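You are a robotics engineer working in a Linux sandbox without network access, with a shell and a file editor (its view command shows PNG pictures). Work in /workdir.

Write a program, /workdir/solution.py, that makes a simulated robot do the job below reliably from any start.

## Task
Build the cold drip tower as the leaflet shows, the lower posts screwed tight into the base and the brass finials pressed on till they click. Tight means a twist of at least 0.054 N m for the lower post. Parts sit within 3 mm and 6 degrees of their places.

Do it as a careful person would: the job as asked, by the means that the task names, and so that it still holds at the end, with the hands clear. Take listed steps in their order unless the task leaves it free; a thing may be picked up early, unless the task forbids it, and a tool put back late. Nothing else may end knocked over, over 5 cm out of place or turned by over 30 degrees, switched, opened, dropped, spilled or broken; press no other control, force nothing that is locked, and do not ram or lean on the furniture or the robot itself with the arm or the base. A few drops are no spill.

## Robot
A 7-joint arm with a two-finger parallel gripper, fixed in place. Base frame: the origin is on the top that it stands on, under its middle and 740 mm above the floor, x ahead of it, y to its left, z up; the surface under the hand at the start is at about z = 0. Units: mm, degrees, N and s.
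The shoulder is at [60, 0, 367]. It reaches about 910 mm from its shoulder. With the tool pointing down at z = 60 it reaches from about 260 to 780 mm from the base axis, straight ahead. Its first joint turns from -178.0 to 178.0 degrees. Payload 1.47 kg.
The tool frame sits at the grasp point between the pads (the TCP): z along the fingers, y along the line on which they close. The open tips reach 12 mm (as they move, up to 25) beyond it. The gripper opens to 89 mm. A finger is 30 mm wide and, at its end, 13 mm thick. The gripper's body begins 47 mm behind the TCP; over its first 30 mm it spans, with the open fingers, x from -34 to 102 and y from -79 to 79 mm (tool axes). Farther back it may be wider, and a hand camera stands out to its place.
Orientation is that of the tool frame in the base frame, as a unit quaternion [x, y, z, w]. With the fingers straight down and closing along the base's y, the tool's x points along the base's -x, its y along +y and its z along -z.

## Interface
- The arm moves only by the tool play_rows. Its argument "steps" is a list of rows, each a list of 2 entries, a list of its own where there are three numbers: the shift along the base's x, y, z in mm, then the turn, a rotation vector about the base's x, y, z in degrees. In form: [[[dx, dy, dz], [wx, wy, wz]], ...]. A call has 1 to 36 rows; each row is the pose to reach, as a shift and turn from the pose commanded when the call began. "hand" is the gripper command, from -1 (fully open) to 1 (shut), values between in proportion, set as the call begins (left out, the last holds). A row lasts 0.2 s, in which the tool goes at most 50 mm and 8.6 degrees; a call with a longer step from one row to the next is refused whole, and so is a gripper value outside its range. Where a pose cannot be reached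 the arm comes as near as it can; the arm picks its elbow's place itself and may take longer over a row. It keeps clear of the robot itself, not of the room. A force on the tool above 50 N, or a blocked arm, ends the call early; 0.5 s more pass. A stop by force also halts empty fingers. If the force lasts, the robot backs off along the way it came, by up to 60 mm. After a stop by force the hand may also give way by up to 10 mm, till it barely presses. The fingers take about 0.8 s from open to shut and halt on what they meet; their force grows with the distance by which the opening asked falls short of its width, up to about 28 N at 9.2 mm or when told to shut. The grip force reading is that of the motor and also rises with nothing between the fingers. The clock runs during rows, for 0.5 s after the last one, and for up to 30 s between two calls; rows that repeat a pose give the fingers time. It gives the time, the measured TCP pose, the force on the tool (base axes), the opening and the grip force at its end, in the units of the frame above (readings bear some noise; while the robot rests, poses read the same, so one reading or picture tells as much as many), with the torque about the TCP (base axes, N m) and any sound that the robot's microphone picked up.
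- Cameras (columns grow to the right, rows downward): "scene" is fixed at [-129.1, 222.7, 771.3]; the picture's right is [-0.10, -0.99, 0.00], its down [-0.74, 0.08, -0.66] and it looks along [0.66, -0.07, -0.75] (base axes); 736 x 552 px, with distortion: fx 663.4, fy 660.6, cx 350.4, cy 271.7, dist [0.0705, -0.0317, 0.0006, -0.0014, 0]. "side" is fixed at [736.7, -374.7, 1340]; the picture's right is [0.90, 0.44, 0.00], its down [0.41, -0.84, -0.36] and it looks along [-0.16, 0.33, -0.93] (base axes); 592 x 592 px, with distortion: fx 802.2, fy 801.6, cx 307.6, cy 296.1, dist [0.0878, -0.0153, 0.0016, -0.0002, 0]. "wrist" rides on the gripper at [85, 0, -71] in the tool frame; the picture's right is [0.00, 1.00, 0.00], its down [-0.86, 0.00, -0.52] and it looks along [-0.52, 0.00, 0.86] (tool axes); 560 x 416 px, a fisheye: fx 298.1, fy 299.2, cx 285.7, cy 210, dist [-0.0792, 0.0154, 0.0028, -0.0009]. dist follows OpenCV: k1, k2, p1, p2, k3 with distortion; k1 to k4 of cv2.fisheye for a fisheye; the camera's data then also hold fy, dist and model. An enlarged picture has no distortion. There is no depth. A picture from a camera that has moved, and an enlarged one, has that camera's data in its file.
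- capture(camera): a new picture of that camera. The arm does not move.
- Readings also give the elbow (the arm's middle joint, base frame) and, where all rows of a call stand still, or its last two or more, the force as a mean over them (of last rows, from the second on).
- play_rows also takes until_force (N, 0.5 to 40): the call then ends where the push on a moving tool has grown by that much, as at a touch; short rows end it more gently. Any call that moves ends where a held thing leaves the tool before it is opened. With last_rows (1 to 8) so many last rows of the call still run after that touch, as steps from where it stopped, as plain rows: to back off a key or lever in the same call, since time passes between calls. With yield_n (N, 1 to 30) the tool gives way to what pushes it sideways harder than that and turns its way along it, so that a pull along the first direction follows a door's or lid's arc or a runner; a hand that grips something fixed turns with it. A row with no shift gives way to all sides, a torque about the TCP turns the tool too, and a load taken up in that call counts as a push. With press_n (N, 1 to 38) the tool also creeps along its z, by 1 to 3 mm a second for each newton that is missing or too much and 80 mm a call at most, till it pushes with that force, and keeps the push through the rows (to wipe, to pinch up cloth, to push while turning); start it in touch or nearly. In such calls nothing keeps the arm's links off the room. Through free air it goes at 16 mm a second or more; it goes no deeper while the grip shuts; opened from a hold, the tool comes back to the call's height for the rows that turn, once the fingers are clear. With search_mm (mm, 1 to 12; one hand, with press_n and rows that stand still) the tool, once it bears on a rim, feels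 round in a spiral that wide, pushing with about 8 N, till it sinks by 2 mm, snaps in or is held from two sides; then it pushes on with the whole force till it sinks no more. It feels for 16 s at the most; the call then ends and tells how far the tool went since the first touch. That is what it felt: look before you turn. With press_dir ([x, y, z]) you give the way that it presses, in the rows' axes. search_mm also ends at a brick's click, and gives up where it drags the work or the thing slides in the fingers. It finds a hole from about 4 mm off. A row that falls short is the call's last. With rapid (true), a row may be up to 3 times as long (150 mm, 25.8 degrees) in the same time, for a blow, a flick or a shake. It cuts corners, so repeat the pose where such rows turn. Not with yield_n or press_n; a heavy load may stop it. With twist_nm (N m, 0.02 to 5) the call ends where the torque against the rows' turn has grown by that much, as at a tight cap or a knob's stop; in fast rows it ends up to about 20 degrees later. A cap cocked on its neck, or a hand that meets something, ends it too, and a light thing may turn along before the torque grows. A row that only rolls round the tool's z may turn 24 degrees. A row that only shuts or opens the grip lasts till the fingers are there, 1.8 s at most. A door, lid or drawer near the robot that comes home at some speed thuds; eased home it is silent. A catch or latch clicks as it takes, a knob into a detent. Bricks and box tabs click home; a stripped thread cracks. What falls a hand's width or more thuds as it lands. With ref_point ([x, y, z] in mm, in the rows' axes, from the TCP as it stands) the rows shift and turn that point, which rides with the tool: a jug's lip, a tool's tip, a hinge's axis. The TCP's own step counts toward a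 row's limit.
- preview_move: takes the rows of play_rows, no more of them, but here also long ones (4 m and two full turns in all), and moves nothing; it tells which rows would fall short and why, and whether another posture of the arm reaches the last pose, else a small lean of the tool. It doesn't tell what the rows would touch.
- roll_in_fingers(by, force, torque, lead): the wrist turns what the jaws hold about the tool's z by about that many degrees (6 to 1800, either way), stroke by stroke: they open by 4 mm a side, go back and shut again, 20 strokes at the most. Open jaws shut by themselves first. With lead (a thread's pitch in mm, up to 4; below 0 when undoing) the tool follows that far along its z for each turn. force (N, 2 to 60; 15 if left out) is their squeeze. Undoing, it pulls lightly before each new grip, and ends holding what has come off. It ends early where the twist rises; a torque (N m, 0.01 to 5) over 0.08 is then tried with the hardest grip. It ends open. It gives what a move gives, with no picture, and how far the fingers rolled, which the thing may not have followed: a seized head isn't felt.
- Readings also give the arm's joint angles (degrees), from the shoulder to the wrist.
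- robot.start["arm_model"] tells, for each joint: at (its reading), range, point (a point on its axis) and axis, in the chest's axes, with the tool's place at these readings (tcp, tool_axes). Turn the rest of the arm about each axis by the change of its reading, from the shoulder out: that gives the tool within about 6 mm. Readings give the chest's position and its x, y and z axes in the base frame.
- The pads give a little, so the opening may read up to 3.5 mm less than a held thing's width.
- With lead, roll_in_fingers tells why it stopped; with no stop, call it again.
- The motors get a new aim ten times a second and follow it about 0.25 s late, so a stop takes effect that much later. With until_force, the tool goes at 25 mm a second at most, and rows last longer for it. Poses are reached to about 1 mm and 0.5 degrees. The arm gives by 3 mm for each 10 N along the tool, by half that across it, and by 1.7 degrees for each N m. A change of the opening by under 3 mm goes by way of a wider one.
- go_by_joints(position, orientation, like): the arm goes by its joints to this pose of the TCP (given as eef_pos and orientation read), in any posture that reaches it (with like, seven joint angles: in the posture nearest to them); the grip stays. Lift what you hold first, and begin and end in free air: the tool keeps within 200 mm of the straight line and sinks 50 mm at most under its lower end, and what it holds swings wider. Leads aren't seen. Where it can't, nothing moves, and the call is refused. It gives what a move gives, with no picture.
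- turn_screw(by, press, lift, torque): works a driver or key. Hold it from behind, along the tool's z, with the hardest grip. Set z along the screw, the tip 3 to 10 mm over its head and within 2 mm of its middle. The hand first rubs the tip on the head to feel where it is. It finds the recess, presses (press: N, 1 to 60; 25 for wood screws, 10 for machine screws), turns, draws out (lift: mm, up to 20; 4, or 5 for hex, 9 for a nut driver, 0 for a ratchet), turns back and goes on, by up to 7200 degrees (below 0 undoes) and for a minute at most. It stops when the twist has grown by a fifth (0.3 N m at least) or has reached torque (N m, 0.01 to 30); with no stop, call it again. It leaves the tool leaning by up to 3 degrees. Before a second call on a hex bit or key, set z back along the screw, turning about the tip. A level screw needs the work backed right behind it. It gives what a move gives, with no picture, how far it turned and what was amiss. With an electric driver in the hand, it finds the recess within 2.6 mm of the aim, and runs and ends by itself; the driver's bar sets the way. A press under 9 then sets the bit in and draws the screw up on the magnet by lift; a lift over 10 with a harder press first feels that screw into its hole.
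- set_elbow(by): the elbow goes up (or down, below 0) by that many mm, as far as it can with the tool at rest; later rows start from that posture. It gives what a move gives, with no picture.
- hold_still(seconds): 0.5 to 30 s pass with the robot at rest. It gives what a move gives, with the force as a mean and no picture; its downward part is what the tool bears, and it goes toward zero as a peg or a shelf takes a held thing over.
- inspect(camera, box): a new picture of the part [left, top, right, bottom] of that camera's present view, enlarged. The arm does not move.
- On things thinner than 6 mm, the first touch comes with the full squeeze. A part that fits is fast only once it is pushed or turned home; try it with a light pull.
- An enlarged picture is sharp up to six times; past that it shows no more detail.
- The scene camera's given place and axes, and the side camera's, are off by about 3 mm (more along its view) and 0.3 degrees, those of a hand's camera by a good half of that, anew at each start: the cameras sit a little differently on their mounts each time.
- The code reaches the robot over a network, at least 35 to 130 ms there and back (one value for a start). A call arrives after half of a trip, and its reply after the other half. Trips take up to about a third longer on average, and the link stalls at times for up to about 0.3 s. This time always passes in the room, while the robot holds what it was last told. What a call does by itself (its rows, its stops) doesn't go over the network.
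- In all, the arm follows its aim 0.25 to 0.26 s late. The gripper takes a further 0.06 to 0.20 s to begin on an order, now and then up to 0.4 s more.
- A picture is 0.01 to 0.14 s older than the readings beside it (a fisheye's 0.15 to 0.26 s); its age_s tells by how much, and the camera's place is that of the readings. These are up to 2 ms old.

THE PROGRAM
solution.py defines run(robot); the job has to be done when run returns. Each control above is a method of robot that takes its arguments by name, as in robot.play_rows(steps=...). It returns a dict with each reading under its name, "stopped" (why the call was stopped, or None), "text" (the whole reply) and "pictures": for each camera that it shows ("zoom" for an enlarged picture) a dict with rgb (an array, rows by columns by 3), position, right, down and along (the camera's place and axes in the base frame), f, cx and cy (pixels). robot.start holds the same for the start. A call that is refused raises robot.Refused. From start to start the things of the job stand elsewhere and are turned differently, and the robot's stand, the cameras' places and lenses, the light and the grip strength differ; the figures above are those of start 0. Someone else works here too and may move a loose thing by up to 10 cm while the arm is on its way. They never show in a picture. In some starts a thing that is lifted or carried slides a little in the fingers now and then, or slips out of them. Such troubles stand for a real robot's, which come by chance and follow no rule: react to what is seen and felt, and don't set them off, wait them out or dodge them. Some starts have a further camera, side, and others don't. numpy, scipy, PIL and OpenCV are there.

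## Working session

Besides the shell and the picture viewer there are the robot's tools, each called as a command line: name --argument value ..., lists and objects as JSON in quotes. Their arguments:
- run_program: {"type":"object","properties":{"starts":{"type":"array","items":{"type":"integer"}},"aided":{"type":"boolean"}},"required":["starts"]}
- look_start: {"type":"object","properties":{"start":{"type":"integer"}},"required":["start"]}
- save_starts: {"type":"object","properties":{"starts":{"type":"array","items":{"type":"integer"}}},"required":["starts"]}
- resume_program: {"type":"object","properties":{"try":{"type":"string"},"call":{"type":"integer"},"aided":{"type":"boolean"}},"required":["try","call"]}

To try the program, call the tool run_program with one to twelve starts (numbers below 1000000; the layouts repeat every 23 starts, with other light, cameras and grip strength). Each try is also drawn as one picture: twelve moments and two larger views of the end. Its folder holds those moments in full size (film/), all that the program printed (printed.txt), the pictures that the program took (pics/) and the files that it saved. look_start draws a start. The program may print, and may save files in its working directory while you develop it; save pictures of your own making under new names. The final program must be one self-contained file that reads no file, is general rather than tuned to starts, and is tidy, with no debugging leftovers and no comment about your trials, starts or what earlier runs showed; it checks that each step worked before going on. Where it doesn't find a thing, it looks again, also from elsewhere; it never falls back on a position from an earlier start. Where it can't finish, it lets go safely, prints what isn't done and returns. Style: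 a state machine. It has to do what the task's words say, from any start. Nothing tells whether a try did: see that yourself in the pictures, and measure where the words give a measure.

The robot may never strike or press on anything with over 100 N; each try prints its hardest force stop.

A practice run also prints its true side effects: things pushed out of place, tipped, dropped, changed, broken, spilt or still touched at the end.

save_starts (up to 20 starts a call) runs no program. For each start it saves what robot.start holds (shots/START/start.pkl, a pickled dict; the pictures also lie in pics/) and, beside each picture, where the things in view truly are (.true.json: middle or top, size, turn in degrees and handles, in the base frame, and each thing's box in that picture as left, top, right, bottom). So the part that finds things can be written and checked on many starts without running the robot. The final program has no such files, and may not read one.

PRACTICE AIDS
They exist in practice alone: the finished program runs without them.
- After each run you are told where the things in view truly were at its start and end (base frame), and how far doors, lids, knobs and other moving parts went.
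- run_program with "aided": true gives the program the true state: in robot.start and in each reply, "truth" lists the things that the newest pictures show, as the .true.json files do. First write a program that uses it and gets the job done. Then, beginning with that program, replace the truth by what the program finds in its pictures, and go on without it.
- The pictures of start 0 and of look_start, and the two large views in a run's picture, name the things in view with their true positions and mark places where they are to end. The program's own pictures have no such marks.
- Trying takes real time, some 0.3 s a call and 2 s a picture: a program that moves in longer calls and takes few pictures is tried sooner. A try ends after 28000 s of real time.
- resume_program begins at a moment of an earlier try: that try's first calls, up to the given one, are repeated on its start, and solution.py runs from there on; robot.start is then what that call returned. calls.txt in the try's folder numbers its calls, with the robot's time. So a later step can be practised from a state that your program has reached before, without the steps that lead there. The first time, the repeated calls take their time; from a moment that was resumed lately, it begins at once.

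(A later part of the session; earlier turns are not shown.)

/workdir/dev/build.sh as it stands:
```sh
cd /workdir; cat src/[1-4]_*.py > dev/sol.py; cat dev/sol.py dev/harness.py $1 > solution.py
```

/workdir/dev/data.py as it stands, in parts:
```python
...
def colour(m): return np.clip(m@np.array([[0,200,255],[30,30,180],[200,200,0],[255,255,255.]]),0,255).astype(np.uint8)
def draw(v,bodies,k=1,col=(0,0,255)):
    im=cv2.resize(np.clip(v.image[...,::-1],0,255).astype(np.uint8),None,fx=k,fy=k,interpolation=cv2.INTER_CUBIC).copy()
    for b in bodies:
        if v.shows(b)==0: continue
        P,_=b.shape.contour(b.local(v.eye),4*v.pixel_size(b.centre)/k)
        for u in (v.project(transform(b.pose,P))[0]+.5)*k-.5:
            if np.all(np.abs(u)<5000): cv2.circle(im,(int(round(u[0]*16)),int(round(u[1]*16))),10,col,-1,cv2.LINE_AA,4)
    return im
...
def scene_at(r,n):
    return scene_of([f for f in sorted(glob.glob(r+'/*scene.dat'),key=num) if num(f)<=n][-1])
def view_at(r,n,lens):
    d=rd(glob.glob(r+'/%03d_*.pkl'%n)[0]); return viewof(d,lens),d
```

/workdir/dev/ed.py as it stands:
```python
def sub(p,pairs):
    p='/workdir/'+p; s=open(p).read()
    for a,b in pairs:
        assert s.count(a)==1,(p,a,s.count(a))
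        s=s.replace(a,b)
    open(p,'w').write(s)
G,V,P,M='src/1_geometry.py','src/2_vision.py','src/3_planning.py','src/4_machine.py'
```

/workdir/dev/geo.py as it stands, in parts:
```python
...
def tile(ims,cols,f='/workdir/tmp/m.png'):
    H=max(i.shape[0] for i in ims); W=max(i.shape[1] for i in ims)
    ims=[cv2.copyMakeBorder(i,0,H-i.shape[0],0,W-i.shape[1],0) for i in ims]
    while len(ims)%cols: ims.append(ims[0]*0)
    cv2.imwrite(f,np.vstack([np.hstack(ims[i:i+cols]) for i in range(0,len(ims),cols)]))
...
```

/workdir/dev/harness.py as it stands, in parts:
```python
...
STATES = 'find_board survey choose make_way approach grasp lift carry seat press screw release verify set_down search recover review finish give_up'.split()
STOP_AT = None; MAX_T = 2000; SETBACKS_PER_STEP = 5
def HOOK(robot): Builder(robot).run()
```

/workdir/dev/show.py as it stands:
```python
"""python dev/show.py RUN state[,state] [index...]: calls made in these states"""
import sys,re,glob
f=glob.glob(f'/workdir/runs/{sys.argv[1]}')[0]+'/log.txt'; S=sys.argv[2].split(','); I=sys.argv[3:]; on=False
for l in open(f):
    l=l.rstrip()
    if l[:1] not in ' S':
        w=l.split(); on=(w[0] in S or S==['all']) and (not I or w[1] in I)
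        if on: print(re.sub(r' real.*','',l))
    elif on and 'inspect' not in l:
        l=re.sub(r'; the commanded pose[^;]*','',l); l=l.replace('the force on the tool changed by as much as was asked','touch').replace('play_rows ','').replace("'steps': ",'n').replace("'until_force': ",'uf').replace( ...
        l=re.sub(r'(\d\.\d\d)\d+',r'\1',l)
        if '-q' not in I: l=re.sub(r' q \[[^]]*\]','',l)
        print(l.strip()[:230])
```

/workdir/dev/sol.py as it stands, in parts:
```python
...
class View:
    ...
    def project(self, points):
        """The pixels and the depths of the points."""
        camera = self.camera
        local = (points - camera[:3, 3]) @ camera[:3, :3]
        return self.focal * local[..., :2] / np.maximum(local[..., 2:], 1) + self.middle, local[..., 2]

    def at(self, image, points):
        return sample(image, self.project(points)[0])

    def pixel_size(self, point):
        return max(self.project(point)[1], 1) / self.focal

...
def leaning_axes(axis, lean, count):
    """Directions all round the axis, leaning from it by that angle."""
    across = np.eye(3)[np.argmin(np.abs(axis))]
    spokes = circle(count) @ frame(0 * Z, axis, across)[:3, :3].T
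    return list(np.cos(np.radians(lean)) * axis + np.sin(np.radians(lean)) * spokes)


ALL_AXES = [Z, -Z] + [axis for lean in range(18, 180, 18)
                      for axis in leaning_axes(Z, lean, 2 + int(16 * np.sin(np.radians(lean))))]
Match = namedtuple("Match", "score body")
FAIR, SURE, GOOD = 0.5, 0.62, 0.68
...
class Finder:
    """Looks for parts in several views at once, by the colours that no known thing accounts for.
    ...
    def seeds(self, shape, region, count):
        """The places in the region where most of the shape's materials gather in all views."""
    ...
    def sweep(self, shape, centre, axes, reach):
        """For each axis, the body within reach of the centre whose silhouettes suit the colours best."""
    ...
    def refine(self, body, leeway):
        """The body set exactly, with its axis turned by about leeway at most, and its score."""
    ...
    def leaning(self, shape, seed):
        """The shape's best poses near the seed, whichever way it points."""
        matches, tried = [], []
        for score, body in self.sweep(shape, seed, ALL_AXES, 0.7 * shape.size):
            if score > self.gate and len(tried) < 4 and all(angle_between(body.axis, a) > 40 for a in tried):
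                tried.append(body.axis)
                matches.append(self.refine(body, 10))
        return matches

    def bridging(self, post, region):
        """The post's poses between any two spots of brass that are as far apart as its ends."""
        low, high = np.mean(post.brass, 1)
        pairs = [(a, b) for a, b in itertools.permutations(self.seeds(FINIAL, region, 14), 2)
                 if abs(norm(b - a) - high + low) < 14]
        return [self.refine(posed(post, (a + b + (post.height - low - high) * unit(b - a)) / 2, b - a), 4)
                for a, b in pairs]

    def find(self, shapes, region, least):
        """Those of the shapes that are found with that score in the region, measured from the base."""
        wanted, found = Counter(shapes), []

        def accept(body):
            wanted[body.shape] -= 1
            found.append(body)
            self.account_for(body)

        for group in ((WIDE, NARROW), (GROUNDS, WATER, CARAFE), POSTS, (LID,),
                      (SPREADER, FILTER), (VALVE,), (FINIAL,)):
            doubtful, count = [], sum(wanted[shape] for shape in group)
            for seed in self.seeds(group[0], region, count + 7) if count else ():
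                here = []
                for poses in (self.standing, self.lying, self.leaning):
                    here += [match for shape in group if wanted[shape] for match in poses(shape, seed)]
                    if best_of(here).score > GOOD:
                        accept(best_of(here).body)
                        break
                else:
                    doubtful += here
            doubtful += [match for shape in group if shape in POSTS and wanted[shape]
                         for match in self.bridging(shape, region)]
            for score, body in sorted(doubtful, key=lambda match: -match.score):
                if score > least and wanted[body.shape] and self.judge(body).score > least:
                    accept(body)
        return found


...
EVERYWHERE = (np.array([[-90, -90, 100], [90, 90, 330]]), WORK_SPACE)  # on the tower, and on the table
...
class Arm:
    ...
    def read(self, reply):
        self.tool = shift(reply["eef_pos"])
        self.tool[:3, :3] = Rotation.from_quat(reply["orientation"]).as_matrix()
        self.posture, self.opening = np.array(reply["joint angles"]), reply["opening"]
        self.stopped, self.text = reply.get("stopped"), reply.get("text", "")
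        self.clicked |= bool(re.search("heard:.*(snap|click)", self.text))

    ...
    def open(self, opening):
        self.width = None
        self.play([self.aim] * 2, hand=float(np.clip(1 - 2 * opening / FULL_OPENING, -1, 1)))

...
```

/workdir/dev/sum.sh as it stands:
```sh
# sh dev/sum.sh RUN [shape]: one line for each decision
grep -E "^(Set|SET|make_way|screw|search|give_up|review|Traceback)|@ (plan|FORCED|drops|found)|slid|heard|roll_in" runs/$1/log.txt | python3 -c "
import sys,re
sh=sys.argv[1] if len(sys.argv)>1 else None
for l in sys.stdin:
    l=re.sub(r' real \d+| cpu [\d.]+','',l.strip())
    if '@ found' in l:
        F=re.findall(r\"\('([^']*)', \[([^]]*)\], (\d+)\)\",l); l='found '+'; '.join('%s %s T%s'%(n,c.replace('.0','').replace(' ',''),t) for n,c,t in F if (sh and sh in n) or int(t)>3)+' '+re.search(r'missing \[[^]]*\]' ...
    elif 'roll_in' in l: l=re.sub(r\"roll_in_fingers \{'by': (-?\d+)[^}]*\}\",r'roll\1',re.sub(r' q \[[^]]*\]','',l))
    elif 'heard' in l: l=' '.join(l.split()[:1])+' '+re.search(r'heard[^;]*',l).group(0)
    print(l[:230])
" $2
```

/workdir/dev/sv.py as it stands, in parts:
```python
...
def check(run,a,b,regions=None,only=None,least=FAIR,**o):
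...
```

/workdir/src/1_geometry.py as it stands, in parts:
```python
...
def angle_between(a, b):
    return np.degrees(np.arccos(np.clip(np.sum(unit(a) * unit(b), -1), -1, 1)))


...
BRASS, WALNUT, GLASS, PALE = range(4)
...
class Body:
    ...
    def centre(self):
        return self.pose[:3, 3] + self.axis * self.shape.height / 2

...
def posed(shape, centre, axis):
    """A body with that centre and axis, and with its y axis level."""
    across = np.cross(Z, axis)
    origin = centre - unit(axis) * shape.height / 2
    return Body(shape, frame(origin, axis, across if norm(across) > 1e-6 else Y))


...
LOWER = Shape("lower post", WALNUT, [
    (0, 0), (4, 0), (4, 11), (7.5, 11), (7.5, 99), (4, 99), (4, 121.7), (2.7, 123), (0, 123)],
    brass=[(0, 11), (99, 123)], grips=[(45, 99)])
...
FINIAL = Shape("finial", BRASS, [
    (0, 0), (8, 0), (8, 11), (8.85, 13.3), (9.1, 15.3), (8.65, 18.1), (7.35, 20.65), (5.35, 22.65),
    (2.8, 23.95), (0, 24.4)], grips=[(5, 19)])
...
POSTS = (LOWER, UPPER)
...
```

```bash
cd /workdir; cat > tmp/t.py <<'E'
import sys; sys.path.insert(0,'/workdir/dev')
from sv import *
r='/workdir/runs/030_start31'; sc,lens,d=scene_at(r,132)
V=[view_at(r,n,lens)[0] for n in (132,135,138,141)]
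fd=Finder(V,sc,sc.inlays+list(sc.placed.values()))
ims=[]
c=np.array([403,-399,84.])
for v,e,va in zip(V,fd.evidence,fd.valid):
    u=v.project(c)[0].astype(int); h=int(95/v.pixel_size(c))
    crop=lambda im: cv2.resize(im[max(0,u[1]-h):u[1]+h,max(0,u[0]-h):u[0]+h],(380,380))
    ims.append(crop(draw(v,[]))); ims.append(crop(colour(e*va)))
tile(ims,4)
E
OMP_NUM_THREADS=1 python tmp/t.py
```

```text
(no output)
```

View /workdir/tmp/m.png

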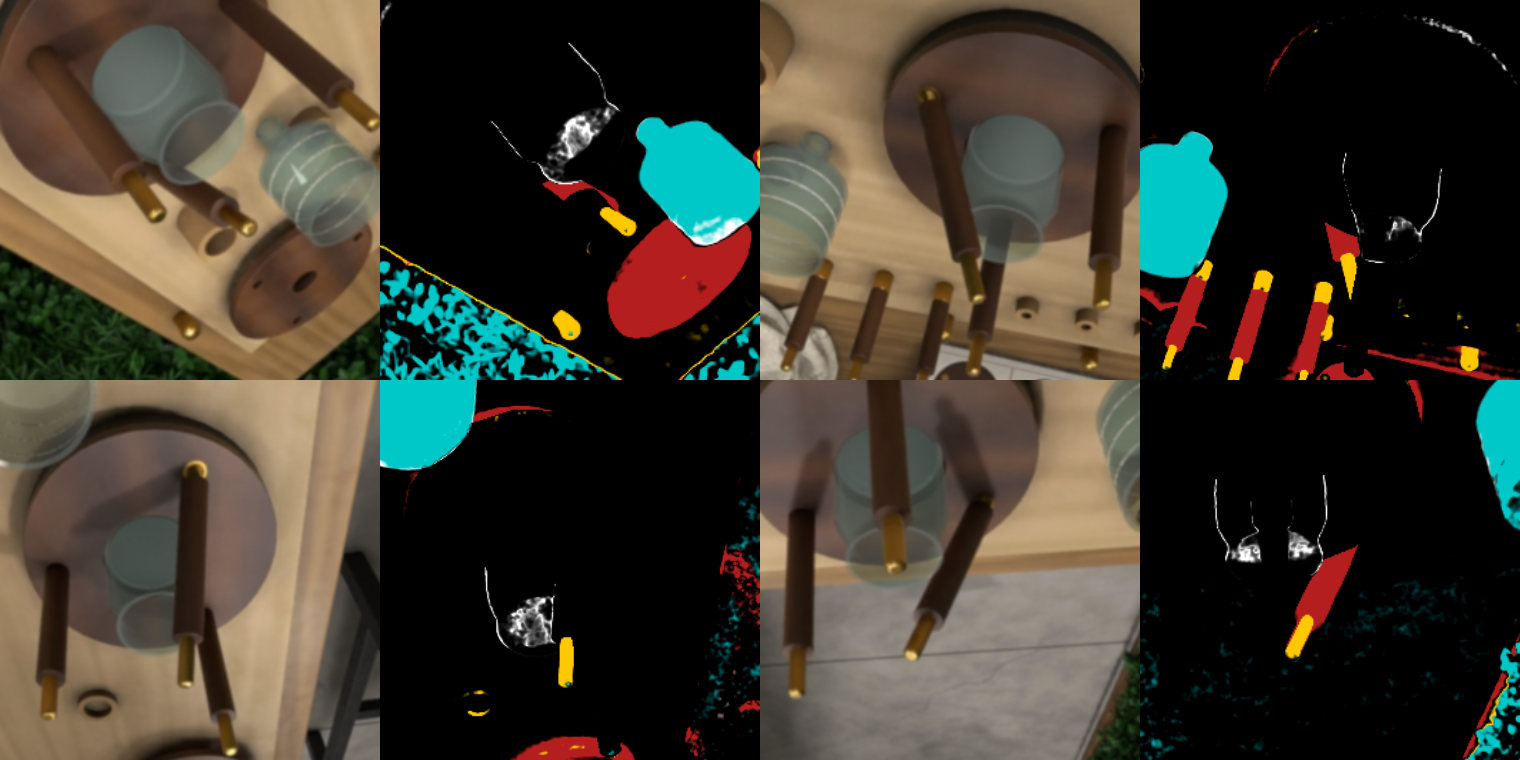

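```bash
cd /workdir; python - <<'E'
import sys,re; sys.path.insert(0,'dev')
from ed import *
s=open(V).read()
a=s.index('    def bridging('); b=s.index('    def find(self, shapes')
s=s[:a]+'''    def pivoted(self, post, spot):
        """The post's best poses with either brass end at the spot; its shaft may not stand out."""
        heights, axes, matches = np.linspace(2, post.height - 2, 30), np.array(all_axes(3)), []
        brass = np.any([(low < heights) & (heights < high) for low, high in post.brass], 0)
        for end in np.mean(post.brass, 1):
            points, votes = spot + axes[:, None] * (heights - end)[:, None], 0
            for view, evidence, valid in zip(self.views, self.evidence, self.valid):
                seen = (view.at(evidence, points) - 0.3) * view.at(valid, points)
                votes = votes + seen[:, brass, BRASS].mean(1) + seen[:, ~brass, WALNUT].mean(1)
            axis = axes[np.argmax(votes)]
            matches.append(self.refine(posed(post, spot + (post.height / 2 - end) * axis, axis), 4))
        return matches

'''+s[b:]
open(V,'w').write(s)
sub(V,[('''            doubtful += [match for shape in group if shape in POSTS and wanted[shape]
                         for match in self.bridging(shape, region)]
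''','''            for post in (shape for shape in group if shape in POSTS and wanted[shape]):
                doubtful += [match for spot in self.seeds(FINIAL, region, 8) for match in self.pivoted(post, spot)]
'''),
('''ALL_AXES = [Z, -Z] + [axis for lean in range(18, 180, 18)
                      for axis in leaning_axes(Z, lean, 2 + int(16 * np.sin(np.radians(lean))))]
''','''@cache
def all_axes(step):
    """Directions all over the sphere, about that angle apart."""
    return [Z, -Z] + [axis for lean in range(step, 180, step)
                      for axis in leaning_axes(Z, lean, 2 + int(288 / step * np.sin(np.radians(lean))))]


'''),('self.sweep(shape, seed, ALL_AXES, 0.7','self.sweep(shape, seed, all_axes(18), 0.7')])
E
sh dev/build.sh; cat > tmp/t.py <<'E'
import sys; sys.path.insert(0,'/workdir/dev')
from sv import *
for a,b in ((132,141),(288,297),(132,159),(288,315)):
    sc,V,T,fd,found=check('030_start31',a,b,EVERYWHERE,only=['lower post'],least=SURE)
    fd=Finder(V,sc,fd.known[:len(fd.known)-len(found)])
    for reg in EVERYWHERE:
        for s in fd.seeds(FINIAL,reg,8):
            print(s.round(),[(round(m.score,2),m.body and m.body.centre.round(),m.body and round(angle_between(m.body.axis,Z))) for m in fd.pivoted(LOWER,s)])
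print([ (t['centre'],t['tilt']) for t in T if t['name']=='lower post'])
E
OMP_NUM_THREADS=1 python tmp/t.py
```

```text
030_start31 132 141 4 views; missing [] ['lower post [ 404. -399.   83.] T25 err 1.2 dT 0'] cpu 3
[ 397. -381.  127.] [(np.float64(0.69), array([ 404., -399.,   83.]), 25), (np.float64(0.69), array([ 404., -399.,   83.]), 25)]
030_start31 288 297 4 views; missing ['lower post'] [] cpu 25
[ 471. -491.   41.] [(np.float64(0.29), array([ 492., -476.,   81.]), 153), (np.float64(-0.2), array([ 459., -511.,    6.]), 33)]
030_start31 132 159 9 views; missing [] ['lower post [ 404. -399.   83.] T25 err 1.2 dT 0'] cpu 5
[ 397. -381.  127.] [(np.float64(0.65), array([ 404., -399.,   83.]), 25), (np.float64(0.65), array([ 404., -399.,   83.]), 25)]
[ 471. -485.   45.] [(np.float64(-0.26), array([ 470., -484.,    3.]), 6), (np.float64(-0.25), array([ 469., -492.,  -10.]), 175)]
030_start31 288 315 10 views; missing ['lower post'] [] cpu 37
[ 397. -381.  127.] [(np.float64(0.61), array([ 403., -399.,   83.]), 25), (np.float64(0.61), array([ 403., -399.,   83.]), 25)]
[ 471. -485.   45.] [(np.float64(-0.36), array([ 490., -481.,   12.]), 20), (np.float64(-0.3), array([ 470., -494.,  -17.]), 7)]
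[([341.0, -352.0, 83.0], 0), ([403.0, -399.0, 84.0], 25)]
```

```bash
cd /workdir; export OMP_NUM_THREADS=1; (timeout 560 python dev/mock.py 11 17 > tmp/mock_a.txt 2>&1 &) ; timeout 560 python dev/mock.py 2 19 > tmp/mock_b.txt 2>&1; sleep 5; cut -c1-600 tmp/mock_a.txt tmp/mock_b.txt
```

```text
The tower is built.
11 cara L0 c0.5; lowe L0 c0.2; lowe L0 c0.3; lowe L0 c0.6; wide L0 c0.6; grou L15 c0.8; filt L30 c4.2; spre L0 c2.2; uppe L0 c0.2; uppe L0 c0.4; uppe L0 c0.5; narr L45 c6.0; fini L0 c2.1; fini L-15 c2.9; fini L-90 c7.8; valv L0 c2.6; wate L0 c0.7; lid L45 c7.0;  | placed 18 sim 792 calls 264 pics 76 cpu 153
The tower is built.
17 cara L0 c0.4; lowe L0 c0.2; lowe L0 c0.3; lowe L0 c0.6; wide L0 c0.6; grou L-75 c4.8; filt L0 c4.0; spre L-15 c3.0; uppe L0 c0.2; uppe L0 c0.4; uppe L0 c0.4; narr L-45 c5.6; fini L0 c1.8; fini L0 c2.0; fini L30 c4.7; valv L15 c5.0; wate L45 c6.8; lid L0 c1.6;  | placed 18 sim 790 calls 259 pics 76 cpu 174
    ! hand gap -1.4 in grasp rows
    ! hand gap -1.4 in lift rows
    ~ swing with load valve [ 62.  -2. -29. 141. 120. -55. -52.] [ -2.  -2.  17. 131.  29.  43.  45.] [414. -23. 310.] [503. 180. 286.]
The tower is built.
2 cara L0 c0.5; lowe L0 c0.2; lowe L0 c0.3; lowe L0 c0.5; wide L0 c0.8; grou L0 c0.5; filt L0 c4.0; spre L0 c2.0; uppe L0 c0.2; uppe L0 c0.5; uppe L0 c0.6; narr L-45 c4.9; fini L0 c2.5; fini L15 c3.8; fini L-15 c4.2; ASIDE valv L-150 c9.9; valv L-30 c5.7; wate L-15 c0.6; lid L15 c2.1;  | placed 18 sim 847 calls 283 pics 82 cpu 216
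The tower is built.
19 cara L0 c0.3; lowe L0 c0.2; lowe L0 c0.3; lowe L0 c0.6; wide L0 c0.6; grou L0 c0.4; filt L0 c3.9; spre L-15 c3.0; uppe L0 c0.2; uppe L0 c0.4; uppe L0 c0.5; narr L45 c6.0; fini L0 c1.7; fini L0 c2.4; fini L0 c2.1; valv L0 c2.8; wate L0 c0.6; lid L30 c4.5;  | placed 18 sim 783 calls 261 pics 76 cpu 103
```

```bash
cd /workdir; sed -i 's/MAX_T = 2000; SETBACKS_PER_STEP = 5/MAX_T = 2400; SETBACKS_PER_STEP = 6/' dev/harness.py; sh dev/build.sh
```

```text
(no output)
```

run_program --starts '[36,37,38,39,40,41,42,43]' --aided true

```text
start 36: the program ran to its end; ended at 1217 s after 489 calls; force stops 0; side effects: none; picture: runs/031_start36/film.png
truly, at the start (base frame, mm): upper post middle [543.0, -270.0, 62.0], turned -45.0 degrees; upper post middle [578.0, -305.0, 62.0], turned -45.0 degrees; upper post middle [614.0, -341.0, 62.0], turned -45.0 degrees; wide holed shelf middle [185.0, -169.0, 30.0], turned -45.0 degrees; narrow holed shelf middle [595.0, -579.0, 30.0], turned -45.0 degrees; small glass carafe middle [267.0, -284.0, 46.0], turned -45.0 degrees; grounds glass middle [303.0, -115.0, 44.0], turned -24.0 degrees; ceramic filter middle [366.0, -159.0, 34.0], turned -132.0 degrees; drip spreader middle [261.0, -22.0, 23.0], turned 139.0 degrees; brass drip valve middle [783.0, -444.0, 35.0], turned -68.0 degrees; water glass middle [419.0, -523.0, 55.0], turned -34.0 degrees; walnut tower lid middle [641.0, -448.0, 27.0], turned 46.0 degrees; lower post middle [423.0, -150.0, 76.0], turned -45.0 degrees; brass finial middle [231.0, 25.0, 12.0], turned 168.0 degrees; lower post middle [458.0, -185.0, 76.0], turned -45.0 degrees; brass finial middle [388.0, -21.0, 12.0], turned -66.0 degrees
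truly, at the end (base frame, mm): upper post middle [437.0, -325.0, 178.0], turned -47.0 degrees; upper post middle [340.0, -352.0, 178.0], turned -61.0 degrees; upper post middle [412.0, -422.0, 178.0], turned -62.0 degrees; wide holed shelf middle [396.0, -366.0, 124.0], turned -45.0 degrees; narrow holed shelf middle [396.0, -367.0, 212.0], turned 75.0 degrees; small glass carafe middle [397.0, -367.0, 57.0], turned -58.0 degrees; grounds glass middle [395.0, -366.0, 130.0], turned -70.0 degrees; ceramic filter middle [396.0, -365.0, 130.0], turned 176.0 degrees; drip spreader middle [395.0, -365.0, 166.0], turned 94.0 degrees; brass drip valve middle [396.0, -367.0, 209.0], turned 22.0 degrees; water glass middle [397.0, -367.0, 261.0], turned -34.0 degrees; walnut tower lid middle [397.0, -367.0, 312.0], turned 61.0 degrees; lower post middle [411.0, -423.0, 83.0], turned -87.0 degrees; brass finial middle [411.0, -423.0, 228.0], turned -14.0 degrees; lower post middle [437.0, -326.0, 83.0], turned -43.0 degrees; brass finial middle [437.0, -325.0, 230.0], turned -38.0 degrees
Setback in approach: the carafe is not where it was seen
Setback in approach: stopped in row 3: the arm was blocked (arm near the robot's body); the commanded pose is now the measured one
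The tower is built.
sim 1217 real 2337 cpu 289

start 37: the program ran to its end; ended at 1354 s after 527 calls; force stops 0; side effects: none; picture: runs/031_start37/film.png
truly, at the start (base frame, mm): upper post middle [543.0, -270.0, 62.0], turned -45.0 degrees; upper post middle [578.0, -305.0, 62.0], turned -45.0 degrees; upper post middle [614.0, -341.0, 62.0], turned -45.0 degrees; wide holed shelf middle [185.0, -169.0, 30.0], turned -45.0 degrees; narrow holed shelf middle [595.0, -579.0, 30.0], turned -45.0 degrees; small glass carafe middle [223.0, -306.0, 46.0], turned -94.0 degrees; grounds glass middle [270.0, -45.0, 44.0], turned -48.0 degrees; ceramic filter middle [501.0, -130.0, 28.0], turned -115.0 degrees; drip spreader middle [330.0, -102.0, 23.0], turned -146.0 degrees; brass drip valve middle [688.0, -387.0, 35.0], turned -175.0 degrees; water glass middle [519.0, -476.0, 55.0], turned 75.0 degrees; walnut tower lid middle [760.0, -433.0, 27.0], turned -42.0 degrees; lower post middle [423.0, -150.0, 76.0], turned -45.0 degrees; brass finial middle [425.0, -206.0, 24.0], turned -77.0 degrees; lower post middle [458.0, -185.0, 76.0], turned -45.0 degrees; brass finial middle [345.0, 11.0, 12.0], turned -158.0 degrees
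truly, at the end (base frame, mm): upper post middle [438.0, -326.0, 178.0], turned -51.0 degrees; upper post middle [341.0, -352.0, 178.0], turned -62.0 degrees; upper post middle [412.0, -423.0, 178.0], turned -54.0 degrees; wide holed shelf middle [396.0, -367.0, 124.0], turned -45.0 degrees; narrow holed shelf middle [396.0, -367.0, 212.0], turned 75.0 degrees; small glass carafe middle [397.0, -368.0, 57.0], turned -138.0 degrees; grounds glass middle [396.0, -366.0, 130.0], turned -63.0 degrees; ceramic filter middle [396.0, -367.0, 130.0], turned -133.0 degrees; drip spreader middle [397.0, -366.0, 166.0], turned -163.0 degrees; brass drip valve middle [397.0, -368.0, 209.0], turned 140.0 degrees; water glass middle [397.0, -368.0, 261.0], turned 59.0 degrees; walnut tower lid middle [397.0, -367.0, 312.0], turned -92.0 degrees; lower post middle [411.0, -423.0, 83.0], turned -43.0 degrees; brass finial middle [438.0, -326.0, 230.0], turned -129.0 degrees; lower post middle [438.0, -326.0, 83.0], turned -43.0 degrees; brass finial middle [412.0, -423.0, 230.0], turned -145.0 degrees
Setback in lift: the part slid in the fingers
Setback in approach: the lower post is not where it was seen
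Setback in lift: the part left the fingers
The tower is built.
sim 1354 real 2568 cpu 381

start 38: the program ran to its end; ended at 1198 s after 498 calls; force stops 0; side effects: none; picture: runs/031_start38/film.png
truly, at the start (base frame, mm): upper post middle [575.0, 193.0, 62.0], turned 0.0 degrees; upper post middle [625.0, 193.0, 62.0], turned 0.0 degrees; upper post middle [675.0, 193.0, 62.0], turned 0.0 degrees; wide holed shelf middle [250.0, 11.0, 30.0], turned 0.0 degrees; narrow holed shelf middle [830.0, 11.0, 30.0], turned 0.0 degrees; small glass carafe middle [413.0, -63.0, 46.0], turned 170.0 degrees; grounds glass middle [515.0, 300.0, 27.0], turned -4.0 degrees; ceramic filter middle [162.0, 172.0, 34.0], turned 80.0 degrees; drip spreader middle [307.0, 230.0, 23.0], turned 157.0 degrees; brass drip valve middle [657.0, 286.0, 23.0], turned 134.0 degrees; water glass middle [690.0, 83.0, 55.0], turned 0.0 degrees; walnut tower lid middle [836.0, 162.0, 27.0], turned -14.0 degrees; lower post middle [405.0, 193.0, 76.0], turned 0.0 degrees; brass finial middle [666.0, -72.0, 24.0], turned 128.0 degrees; lower post middle [455.0, 193.0, 76.0], turned 0.0 degrees; brass finial middle [260.0, 120.0, 24.0], turned -117.0 degrees
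truly, at the end (base frame, mm): upper post middle [540.0, 78.0, 178.0], turned 0.0 degrees; upper post middle [490.0, -9.0, 178.0], turned -15.0 degrees; upper post middle [590.0, -8.0, 178.0], turned 9.0 degrees; wide holed shelf middle [540.0, 20.0, 124.0], turned 0.0 degrees; narrow holed shelf middle [540.0, 21.0, 212.0], turned 120.0 degrees; small glass carafe middle [540.0, 20.0, 57.0], turned 171.0 degrees; grounds glass middle [541.0, 20.0, 130.0], turned 22.0 degrees; ceramic filter middle [541.0, 21.0, 130.0], turned 19.0 degrees; drip spreader middle [541.0, 19.0, 166.0], turned 97.0 degrees; brass drip valve middle [539.0, 21.0, 209.0], turned 89.0 degrees; water glass middle [539.0, 21.0, 261.0], turned 15.0 degrees; walnut tower lid middle [539.0, 21.0, 312.0], turned -14.0 degrees; lower post middle [590.0, -8.0, 83.0], turned 3.0 degrees; brass finial middle [590.0, -8.0, 229.0], turned 98.0 degrees; lower post middle [490.0, -9.0, 83.0], turned 18.0 degrees; brass finial middle [490.0, -9.0, 229.0], turned -146.0 degrees
The tower is built.
sim 1198 real 2408 cpu 279

start 39: the program ran to its end; ended at 1160 s after 467 calls; force stops 0; side effects: none; picture: runs/031_start39/film.png
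truly, at the start (base frame, mm): upper post middle [575.0, 193.0, 62.0], turned 0.0 degrees; upper post middle [625.0, 193.0, 62.0], turned 0.0 degrees; upper post middle [675.0, 193.0, 62.0], turned 0.0 degrees; wide holed shelf middle [250.0, 11.0, 30.0], turned 0.0 degrees; narrow holed shelf middle [830.0, 11.0, 30.0], turned 0.0 degrees; small glass carafe middle [390.0, -12.0, 46.0], turned 0.0 degrees; grounds glass middle [365.0, 61.0, 43.0], turned -122.0 degrees; ceramic filter middle [355.0, 186.0, 34.0], turned -101.0 degrees; drip spreader middle [201.0, 219.0, 23.0], turned 151.0 degrees; brass drip valve middle [748.0, 150.0, 35.0], turned -167.0 degrees; water glass middle [681.0, 58.0, 55.0], turned 97.0 degrees; walnut tower lid middle [843.0, 220.0, 27.0], turned -89.0 degrees; lower post middle [405.0, 193.0, 76.0], turned 0.0 degrees; brass finial middle [262.0, 166.0, 24.0], turned -5.0 degrees; lower post middle [455.0, 193.0, 76.0], turned 0.0 degrees; brass finial middle [632.0, -87.0, 12.0], turned 40.0 degrees
truly, at the end (base frame, mm): upper post middle [540.0, 78.0, 178.0], turned 0.0 degrees; upper post middle [489.0, -9.0, 178.0], turned -15.0 degrees; upper post middle [590.0, -8.0, 178.0], turned 15.0 degrees; wide holed shelf middle [540.0, 21.0, 124.0], turned 0.0 degrees; narrow holed shelf middle [540.0, 20.0, 212.0], turned 0.0 degrees; small glass carafe middle [539.0, 21.0, 57.0], turned 30.0 degrees; grounds glass middle [540.0, 20.0, 130.0], turned -122.0 degrees; ceramic filter middle [540.0, 21.0, 130.0], turned -133.0 degrees; drip spreader middle [540.0, 20.0, 166.0], turned 106.0 degrees; brass drip valve middle [540.0, 20.0, 209.0], turned 163.0 degrees; water glass middle [541.0, 21.0, 261.0], turned -162.0 degrees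; walnut tower lid middle [540.0, 20.0, 312.0], turned -89.0 degrees; lower post middle [590.0, -8.0, 83.0], turned -28.0 degrees; brass finial middle [540.0, 79.0, 229.0], turned -20.0 degrees; lower post middle [490.0, -8.0, 83.0], turned 17.0 degrees; brass finial middle [590.0, -8.0, 229.0], turned 70.0 degrees
Setback in approach: the water glass is not where it was seen
The tower is built.
sim 1160 real 2304 cpu 296

start 40: the program ran to its end; ended at 1294 s after 513 calls; force stops 0; side effects: none; picture: runs/031_start40/film.png
truly, at the start (base frame, mm): upper post middle [543.0, -270.0, 62.0], turned -45.0 degrees; upper post middle [578.0, -305.0, 62.0], turned -45.0 degrees; upper post middle [614.0, -341.0, 62.0], turned -45.0 degrees; wide holed shelf middle [185.0, -169.0, 30.0], turned -45.0 degrees; narrow holed shelf middle [595.0, -579.0, 30.0], turned -45.0 degrees; small glass carafe middle [290.0, -274.0, 46.0], turned 43.0 degrees; grounds glass middle [509.0, -111.0, 28.0], turned 134.0 degrees; ceramic filter middle [433.0, -95.0, 34.0], turned 155.0 degrees; drip spreader middle [260.0, 30.0, 23.0], turned 151.0 degrees; brass drip valve middle [423.0, -486.0, 26.0], turned -89.0 degrees; water glass middle [740.0, -525.0, 55.0], turned 68.0 degrees; walnut tower lid middle [636.0, -245.0, 15.0], turned 147.0 degrees; lower post middle [423.0, -150.0, 76.0], turned -45.0 degrees; brass finial middle [567.0, -365.0, 24.0], turned -25.0 degrees; lower post middle [458.0, -185.0, 76.0], turned -45.0 degrees; brass finial middle [320.0, -153.0, 24.0], turned -21.0 degrees
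truly, at the end (base frame, mm): upper post middle [438.0, -326.0, 178.0], turned -45.0 degrees; upper post middle [340.0, -352.0, 178.0], turned -60.0 degrees; upper post middle [412.0, -423.0, 178.0], turned -105.0 degrees; wide holed shelf middle [396.0, -368.0, 124.0], turned -45.0 degrees; narrow holed shelf middle [396.0, -367.0, 212.0], turned 75.0 degrees; small glass carafe middle [396.0, -367.0, 57.0], turned 58.0 degrees; grounds glass middle [396.0, -368.0, 130.0], turned 112.0 degrees; ceramic filter middle [397.0, -368.0, 130.0], turned 141.0 degrees; drip spreader middle [397.0, -368.0, 166.0], turned 106.0 degrees; brass drip valve middle [397.0, -367.0, 209.0], turned 39.0 degrees; water glass middle [397.0, -367.0, 261.0], turned 73.0 degrees; walnut tower lid middle [397.0, -367.0, 312.0], turned 102.0 degrees; lower post middle [411.0, -423.0, 83.0], turned -41.0 degrees; brass finial middle [438.0, -326.0, 229.0], turned -11.0 degrees; lower post middle [340.0, -352.0, 83.0], turned -27.0 degrees; brass finial middle [340.0, -352.0, 229.0], turned -66.0 degrees
Setback in approach: the finial is not where it was seen
The tower is built.
sim 1294 real 2605 cpu 401

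start 41: the program ran to its end; ended at 1122 s after 455 calls; force stops 0; side effects: none; picture: runs/031_start41/film.png
truly, at the start (base frame, mm): upper post middle [575.0, 193.0, 62.0], turned 0.0 degrees; upper post middle [625.0, 193.0, 62.0], turned 0.0 degrees; upper post middle [675.0, 193.0, 62.0], turned 0.0 degrees; wide holed shelf middle [250.0, 11.0, 30.0], turned 0.0 degrees; narrow holed shelf middle [830.0, 11.0, 30.0], turned 0.0 degrees; small glass carafe middle [374.0, -61.0, 46.0], turned -22.0 degrees; grounds glass middle [393.0, 44.0, 43.0], turned 108.0 degrees; ceramic filter middle [340.0, 202.0, 34.0], turned -164.0 degrees; drip spreader middle [246.0, 206.0, 23.0], turned 45.0 degrees; brass drip valve middle [569.0, 282.0, 14.0], turned -34.0 degrees; water glass middle [690.0, 34.0, 55.0], turned 122.0 degrees; walnut tower lid middle [775.0, 139.0, 27.0], turned 133.0 degrees; lower post middle [405.0, 193.0, 76.0], turned 0.0 degrees; brass finial middle [296.0, -88.0, 12.0], turned 127.0 degrees; lower post middle [455.0, 193.0, 76.0], turned 0.0 degrees; brass finial middle [710.0, -98.0, 12.0], turned 140.0 degrees
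truly, at the end (base frame, mm): upper post middle [539.0, 78.0, 178.0], turned 1.0 degrees; upper post middle [490.0, -8.0, 178.0], turned -15.0 degrees; upper post middle [590.0, -8.0, 178.0], turned 15.0 degrees; wide holed shelf middle [540.0, 21.0, 124.0], turned 0.0 degrees; narrow holed shelf middle [540.0, 20.0, 212.0], turned 120.0 degrees; small glass carafe middle [539.0, 20.0, 57.0], turned -37.0 degrees; grounds glass middle [540.0, 21.0, 130.0], turned 153.0 degrees; ceramic filter middle [541.0, 22.0, 130.0], turned -177.0 degrees; drip spreader middle [541.0, 21.0, 166.0], turned 35.0 degrees; brass drip valve middle [540.0, 21.0, 209.0], turned -38.0 degrees; water glass middle [540.0, 21.0, 261.0], turned 93.0 degrees; walnut tower lid middle [540.0, 20.0, 312.0], turned 148.0 degrees; lower post middle [590.0, -8.0, 83.0], turned 2.0 degrees; brass finial middle [490.0, -8.0, 229.0], turned -84.0 degrees; lower post middle [490.0, -8.0, 83.0], turned 17.0 degrees; brass finial middle [539.0, 78.0, 229.0], turned -156.0 degrees
The tower is built.
sim 1122 real 2238 cpu 262

start 42: the program ran to its end; ended at 1095 s after 447 calls; force stops 0; side effects: none; picture: runs/031_start42/film.png
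truly, at the start (base frame, mm): upper post middle [543.0, -270.0, 62.0], turned -45.0 degrees; upper post middle [578.0, -305.0, 62.0], turned -45.0 degrees; upper post middle [614.0, -341.0, 62.0], turned -45.0 degrees; wide holed shelf middle [185.0, -169.0, 30.0], turned -45.0 degrees; narrow holed shelf middle [595.0, -579.0, 30.0], turned -45.0 degrees; small glass carafe middle [283.0, -288.0, 46.0], turned 163.0 degrees; grounds glass middle [335.0, -217.0, 46.0], turned -45.0 degrees; ceramic filter middle [332.0, -64.0, 34.0], turned -101.0 degrees; drip spreader middle [268.0, 13.0, 23.0], turned 105.0 degrees; brass drip valve middle [476.0, -493.0, 36.0], turned -45.0 degrees; water glass middle [586.0, -408.0, 55.0], turned 146.0 degrees; walnut tower lid middle [741.0, -423.0, 27.0], turned -140.0 degrees; lower post middle [423.0, -150.0, 76.0], turned -45.0 degrees; brass finial middle [599.0, -227.0, 12.0], turned -168.0 degrees; lower post middle [458.0, -185.0, 76.0], turned -45.0 degrees; brass finial middle [331.0, -151.0, 24.0], turned -130.0 degrees
truly, at the end (base frame, mm): upper post middle [438.0, -326.0, 178.0], turned -45.0 degrees; upper post middle [340.0, -351.0, 178.0], turned -60.0 degrees; upper post middle [411.0, -423.0, 178.0], turned -30.0 degrees; wide holed shelf middle [397.0, -367.0, 124.0], turned -45.0 degrees; narrow holed shelf middle [396.0, -367.0, 212.0], turned 75.0 degrees; small glass carafe middle [397.0, -367.0, 57.0], turned 148.0 degrees; grounds glass middle [397.0, -368.0, 130.0], turned -60.0 degrees; ceramic filter middle [398.0, -369.0, 130.0], turned -112.0 degrees; drip spreader middle [397.0, -367.0, 166.0], turned 45.0 degrees; brass drip valve middle [395.0, -367.0, 209.0], turned -30.0 degrees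; water glass middle [396.0, -367.0, 261.0], turned 146.0 degrees; walnut tower lid middle [396.0, -367.0, 312.0], turned -155.0 degrees; lower post middle [411.0, -423.0, 83.0], turned -44.0 degrees; brass finial middle [340.0, -351.0, 229.0], turned 132.0 degrees; lower post middle [438.0, -326.0, 83.0], turned -42.0 degrees; brass finial middle [438.0, -326.0, 229.0], turned -174.0 degrees
The tower is built.
sim 1094 real 2153 cpu 242

start 43: the program ran to its end; ended at 1194 s after 466 calls; force stops 0; side effects: none; picture: runs/031_start43/film.png
truly, at the start (base frame, mm): upper post middle [575.0, 193.0, 62.0], turned 0.0 degrees; upper post middle [625.0, 193.0, 62.0], turned 0.0 degrees; upper post middle [675.0, 193.0, 62.0], turned 0.0 degrees; wide holed shelf middle [250.0, 11.0, 30.0], turned 0.0 degrees; narrow holed shelf middle [830.0, 11.0, 30.0], turned 0.0 degrees; small glass carafe middle [383.0, -55.0, 46.0], turned 156.0 degrees; grounds glass middle [674.0, -76.0, 44.0], turned -37.0 degrees; ceramic filter middle [376.0, 263.0, 27.0], turned 2.0 degrees; drip spreader middle [223.0, 248.0, 21.0], turned -112.0 degrees; brass drip valve middle [758.0, 202.0, 35.0], turned -57.0 degrees; water glass middle [647.0, 257.0, 43.0], turned 82.0 degrees; walnut tower lid middle [857.0, 216.0, 27.0], turned 143.0 degrees; lower post middle [405.0, 193.0, 76.0], turned 0.0 degrees; brass finial middle [705.0, 155.0, 24.0], turned -120.0 degrees; lower post middle [455.0, 193.0, 76.0], turned 0.0 degrees; brass finial middle [377.0, 146.0, 24.0], turned -26.0 degrees
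truly, at the end (base frame, mm): upper post middle [540.0, 79.0, 178.0], turned 0.0 degrees; upper post middle [489.0, -8.0, 178.0], turned -25.0 degrees; upper post middle [590.0, -8.0, 178.0], turned 0.0 degrees; wide holed shelf middle [540.0, 21.0, 124.0], turned 0.0 degrees; narrow holed shelf middle [539.0, 21.0, 212.0], turned 120.0 degrees; small glass carafe middle [540.0, 21.0, 57.0], turned 155.0 degrees; grounds glass middle [540.0, 22.0, 130.0], turned -6.0 degrees; ceramic filter middle [540.0, 22.0, 130.0], turned -57.0 degrees; drip spreader middle [541.0, 21.0, 166.0], turned -156.0 degrees; brass drip valve middle [538.0, 21.0, 209.0], turned -41.0 degrees; water glass middle [539.0, 21.0, 261.0], turned 37.0 degrees; walnut tower lid middle [538.0, 22.0, 312.0], turned 141.0 degrees; lower post middle [590.0, -9.0, 83.0], turned 8.0 degrees; brass finial middle [489.0, -8.0, 229.0], turned -135.0 degrees; lower post middle [489.0, -8.0, 83.0], turned 17.0 degrees; brass finial middle [540.0, 79.0, 229.0], turned -63.0 degrees
Setback in approach: the finial is not where it was seen
The tower is built.
sim 1194 real 2357 cpu 330
```

```bash
cd /workdir; for s in 36 37 38 39 40 41 42 43; do echo "== $s"; grep -c "heard" runs/031_start$s/log.txt; grep -o "heard[^;]*" runs/031_start$s/log.txt | sort | uniq -c; done; python dev/show.py 031_start36 seat,press 12 13 14; python dev/show.py 031_start37 seat,press 12 13 14
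```

```text
== 36
5
      2 heard: pop
      3 heard: snap 
== 37
4
      1 heard: pop, pop, pop
      3 heard: snap 
== 38
3
      3 heard: snap 
== 39
3
      3 heard: snap 
== 40
3
      3 heard: snap 
== 41
3
      3 heard: snap 
== 42
3
      3 heard: snap 
== 43
3
      3 heard: snap 
seat 12 finial
336 855 {n4} [437.8,-325.2,264.1] o 17.6 F [-0.3,-0.1,-0.5]
337 857 {n8,uf4} [437.2,-324.7,248.5] o 17.6 F [0.0,-0.3,1.1] heard: snap ; row 8: touch
press 12 finial
seat 13 finial
359 910 {n4} [349.9,-351.7,261.0] o 17.6 F [-0.1,-0.5,0.4]
360 912 {n8,uf4} [348.8,-351.7,246.2] o 17.6 F [-0.1,1.1,-0.6] heard: snap ; row 8: touch
press 13 finial
seat 14 finial
398 1015 {n4} [410.3,-423.3,268.3] o 17.6 F [-0.1,0.2,-0.2]
399 1018 {n8,uf4} [410.7,-422.4,253.4] o 17.6 F [-0.3,-0.6,0.3] heard: snap ; row 8: touch
press 14 finial
seat 12 finial
371 1028 {n4} [438.2,-326.2,260.5] o 17.4 F [0.1,-0.2,0.0]
372 1030 {n8,uf4} [437.6,-326.5,245.7] o 17.4 F [0.2,-0.5,0.8] heard: snap ; row 8: touch
press 12 finial
seat 13 finial
394 1083 {n4} [341.4,-352.4,260.9] o 17.6 F [0.2,0.3,-1.0]
395 1086 {n8,uf4} [340.1,-351.7,245.7] o 17.6 F [0.0,0.5,0.6] heard: snap ; row 8: touch
press 13 finial
seat 14 finial
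417 1130 {n4} [415.1,-414.8,261.9] o 17.6 F [0.6,-0.1,-0.1]
418 1133 {n8,uf4} [415.7,-415.8,246.1] o 17.6 F [-0.5,0.1,-0.2] heard: snap ; row 8: touch
press 14 finial
```

```bash
cd /workdir; sh dev/sum.sh 031_start36 | grep -v roll | head -40; sh dev/sum.sh 031_start37 | grep -v roll | head -50
```

```text
found  missing []
@ plan carafe [ 267. -283.   45.] T0 lean 0 hold [-0.  0. 41.] cost 0.4
SETBACK approach the carafe is not where it was seen
search 0 carafe
found  missing []
@ plan carafe [ 287. -221.   45.] T0 lean 0 hold [ 0.  0. 41.] cost 0.4
@ plan lower post [ 458. -184.   75.] T0 lean 0 hold [ 0.  0. 95.] cost 0.2
screw 1 lower post
@ plan lower post [ 494. -220.   75.] T0 lean 0 hold [-0.  0. 95.] cost 0.4
screw 2 lower post
@ plan lower post [ 423. -149.   75.] T0 lean 0 hold [ 0.  0. 95.] cost 0.4
screw 3 lower post
@ plan wide shelf [ 185. -168.   29.] T0 lean 0 hold [ 0. 45. 23.] cost 0.6
@ plan grounds glass [ 304. -114.   42.] T0 lean 0 hold [ 0. -0. 62.] cost 0.5
@ plan filter [ 366. -158.   34.] T0 lean 0 hold [ 0.  0. 62.] cost 3.9
@ plan spreader [261. -21.  21.] T0 lean -15 hold [14. -0. 36.] cost 3.0
@ plan upper post [ 543. -269.   62.] T0 lean 0 hold [ 0. -0. 77.] cost 0.2
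@ plan upper post [ 579. -304.   61.] T0 lean 0 hold [ 0.  0. 77.] cost 0.4
@ plan upper post [ 614. -340.   61.] T0 lean 0 hold [ 0.  0. 77.] cost 0.3
@ plan narrow shelf [ 595. -578.   29.] T0 lean 45 hold [-16. -41.  21.] cost 5.8
@ plan finial [388. -19.   9.] T0 lean 0 hold [-0. -0. 34.] cost 3.1
337 heard: snap 
@ plan finial [ 495. -472.   24.] T0 lean 0 hold [-9.  0. 29.] cost 3.7
351 heard: pop
360 heard: snap 
@ plan finial [231.  26.  10.] T0 lean -15 hold [12.  0. 30.] cost 4.0
SETBACK approach stopped in row 3: the arm was blocked (arm near the robot's body); the commanded pose is now the measured one
search 14 finial
found  missing []
@ plan finial [231.  26.  11.] T0 lean 30 hold [-17.   0.  32.] cost 4.4
399 heard: snap 
@ plan valve [ 784. -443.   34.] T0 lean 60 hold [-46.   0.  43.] cost 8.8
410 heard: pop
@ plan water glass [ 420. -522.   54.] T0 lean 0 hold [ 0.  0. 79.] cost 0.5
@ plan lid [ 641. -447.   25.] T0 lean 15 hold [-7.  0. 43.] cost 2.6
review None False
found lower post 423,-149,62 T180; filter 501,-129,26 T24 missing []
@ plan carafe [ 223. -305.   46.] T0 lean 0 hold [-0.  0. 41.] cost 0.6
SETBACK lift the part slid in the fingers
search 0 carafe
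found lower post 423,-149,62 T180; filter 501,-129,26 T24 missing []
@ plan carafe [ 259. -302.   45.] T0 lean 0 hold [ 0. -0. 41.] cost 0.3
@ plan lower post [ 458. -184.   75.] T0 lean 0 hold [ 0.  0. 95.] cost 0.2
screw 1 lower post
@ plan lower post [ 494. -220.   75.] T0 lean 0 hold [-0.  0. 95.] cost 0.4
screw 2 lower post
make_way 3 lower post
@ plan lower post [ 423. -149.   62.] T180 lean -105 hold [55.  0. 10.] cost 7.8
SETBACK approach the lower post is not where it was seen
search 3 lower post
found filter 501,-129,27 T24 missing []
@ plan lower post [ 423. -149.   75.] T0 lean 0 hold [ 0. -0. 95.] cost 0.5
screw 3 lower post
@ plan wide shelf [ 184. -168.   29.] T0 lean 0 hold [  0. -45.  23.] cost 0.6
@ plan grounds glass [270. -44.  42.] T0 lean -15 hold [11.  0. 61.] cost 1.0
@ plan filter [ 501. -129.   27.] T24 lean -30 hold [29.  0. 53.] cost 4.4
@ plan spreader [ 329. -101.   22.] T0 lean 0 hold [ 0.  0. 36.] cost 2.1
@ plan upper post [ 543. -269.   61.] T0 lean 0 hold [-0.  0. 77.] cost 0.2
@ plan upper post [ 579. -305.   61.] T0 lean 0 hold [ 0.  0. 77.] cost 0.4
@ plan upper post [ 614. -340.   61.] T0 lean 0 hold [ 0. -0. 77.] cost 0.4
@ plan narrow shelf [ 595. -578.   29.] T0 lean -45 hold [ 16. -41.  21.] cost 5.9
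@ plan finial [ 425. -205.   24.] T0 lean 0 hold [-0. -0. 30.] cost 1.7
372 heard: snap 
@ plan finial [ 359. -499.   12.] T0 lean 0 hold [ 0. -0. 30.] cost 2.8
395 heard: snap 
@ plan finial [345.  12.  10.] T0 lean 0 hold [ 9.  0. 30.] cost 4.0
418 heard: snap 
@ plan valve [ 688. -386.   34.] T0 lean 15 hold [-11.  -0.  58.] cost 3.1
@ plan water glass [ 519. -476.   53.] T0 lean 0 hold [ 0. -0. 79.] cost 0.6
@ plan lid [ 760. -433.   25.] T0 lean 45 hold [-27.   0.  36.] cost 5.2
472 heard: pop, pop, pop
SETBACK lift the part left the fingers
search 17 lid
found lid 772,-412,22 T25 missing []
@ plan lid [ 772. -412.   22.] T25 lean 60 hold [-28.   0.  33.] cost 6.2
review None False
```

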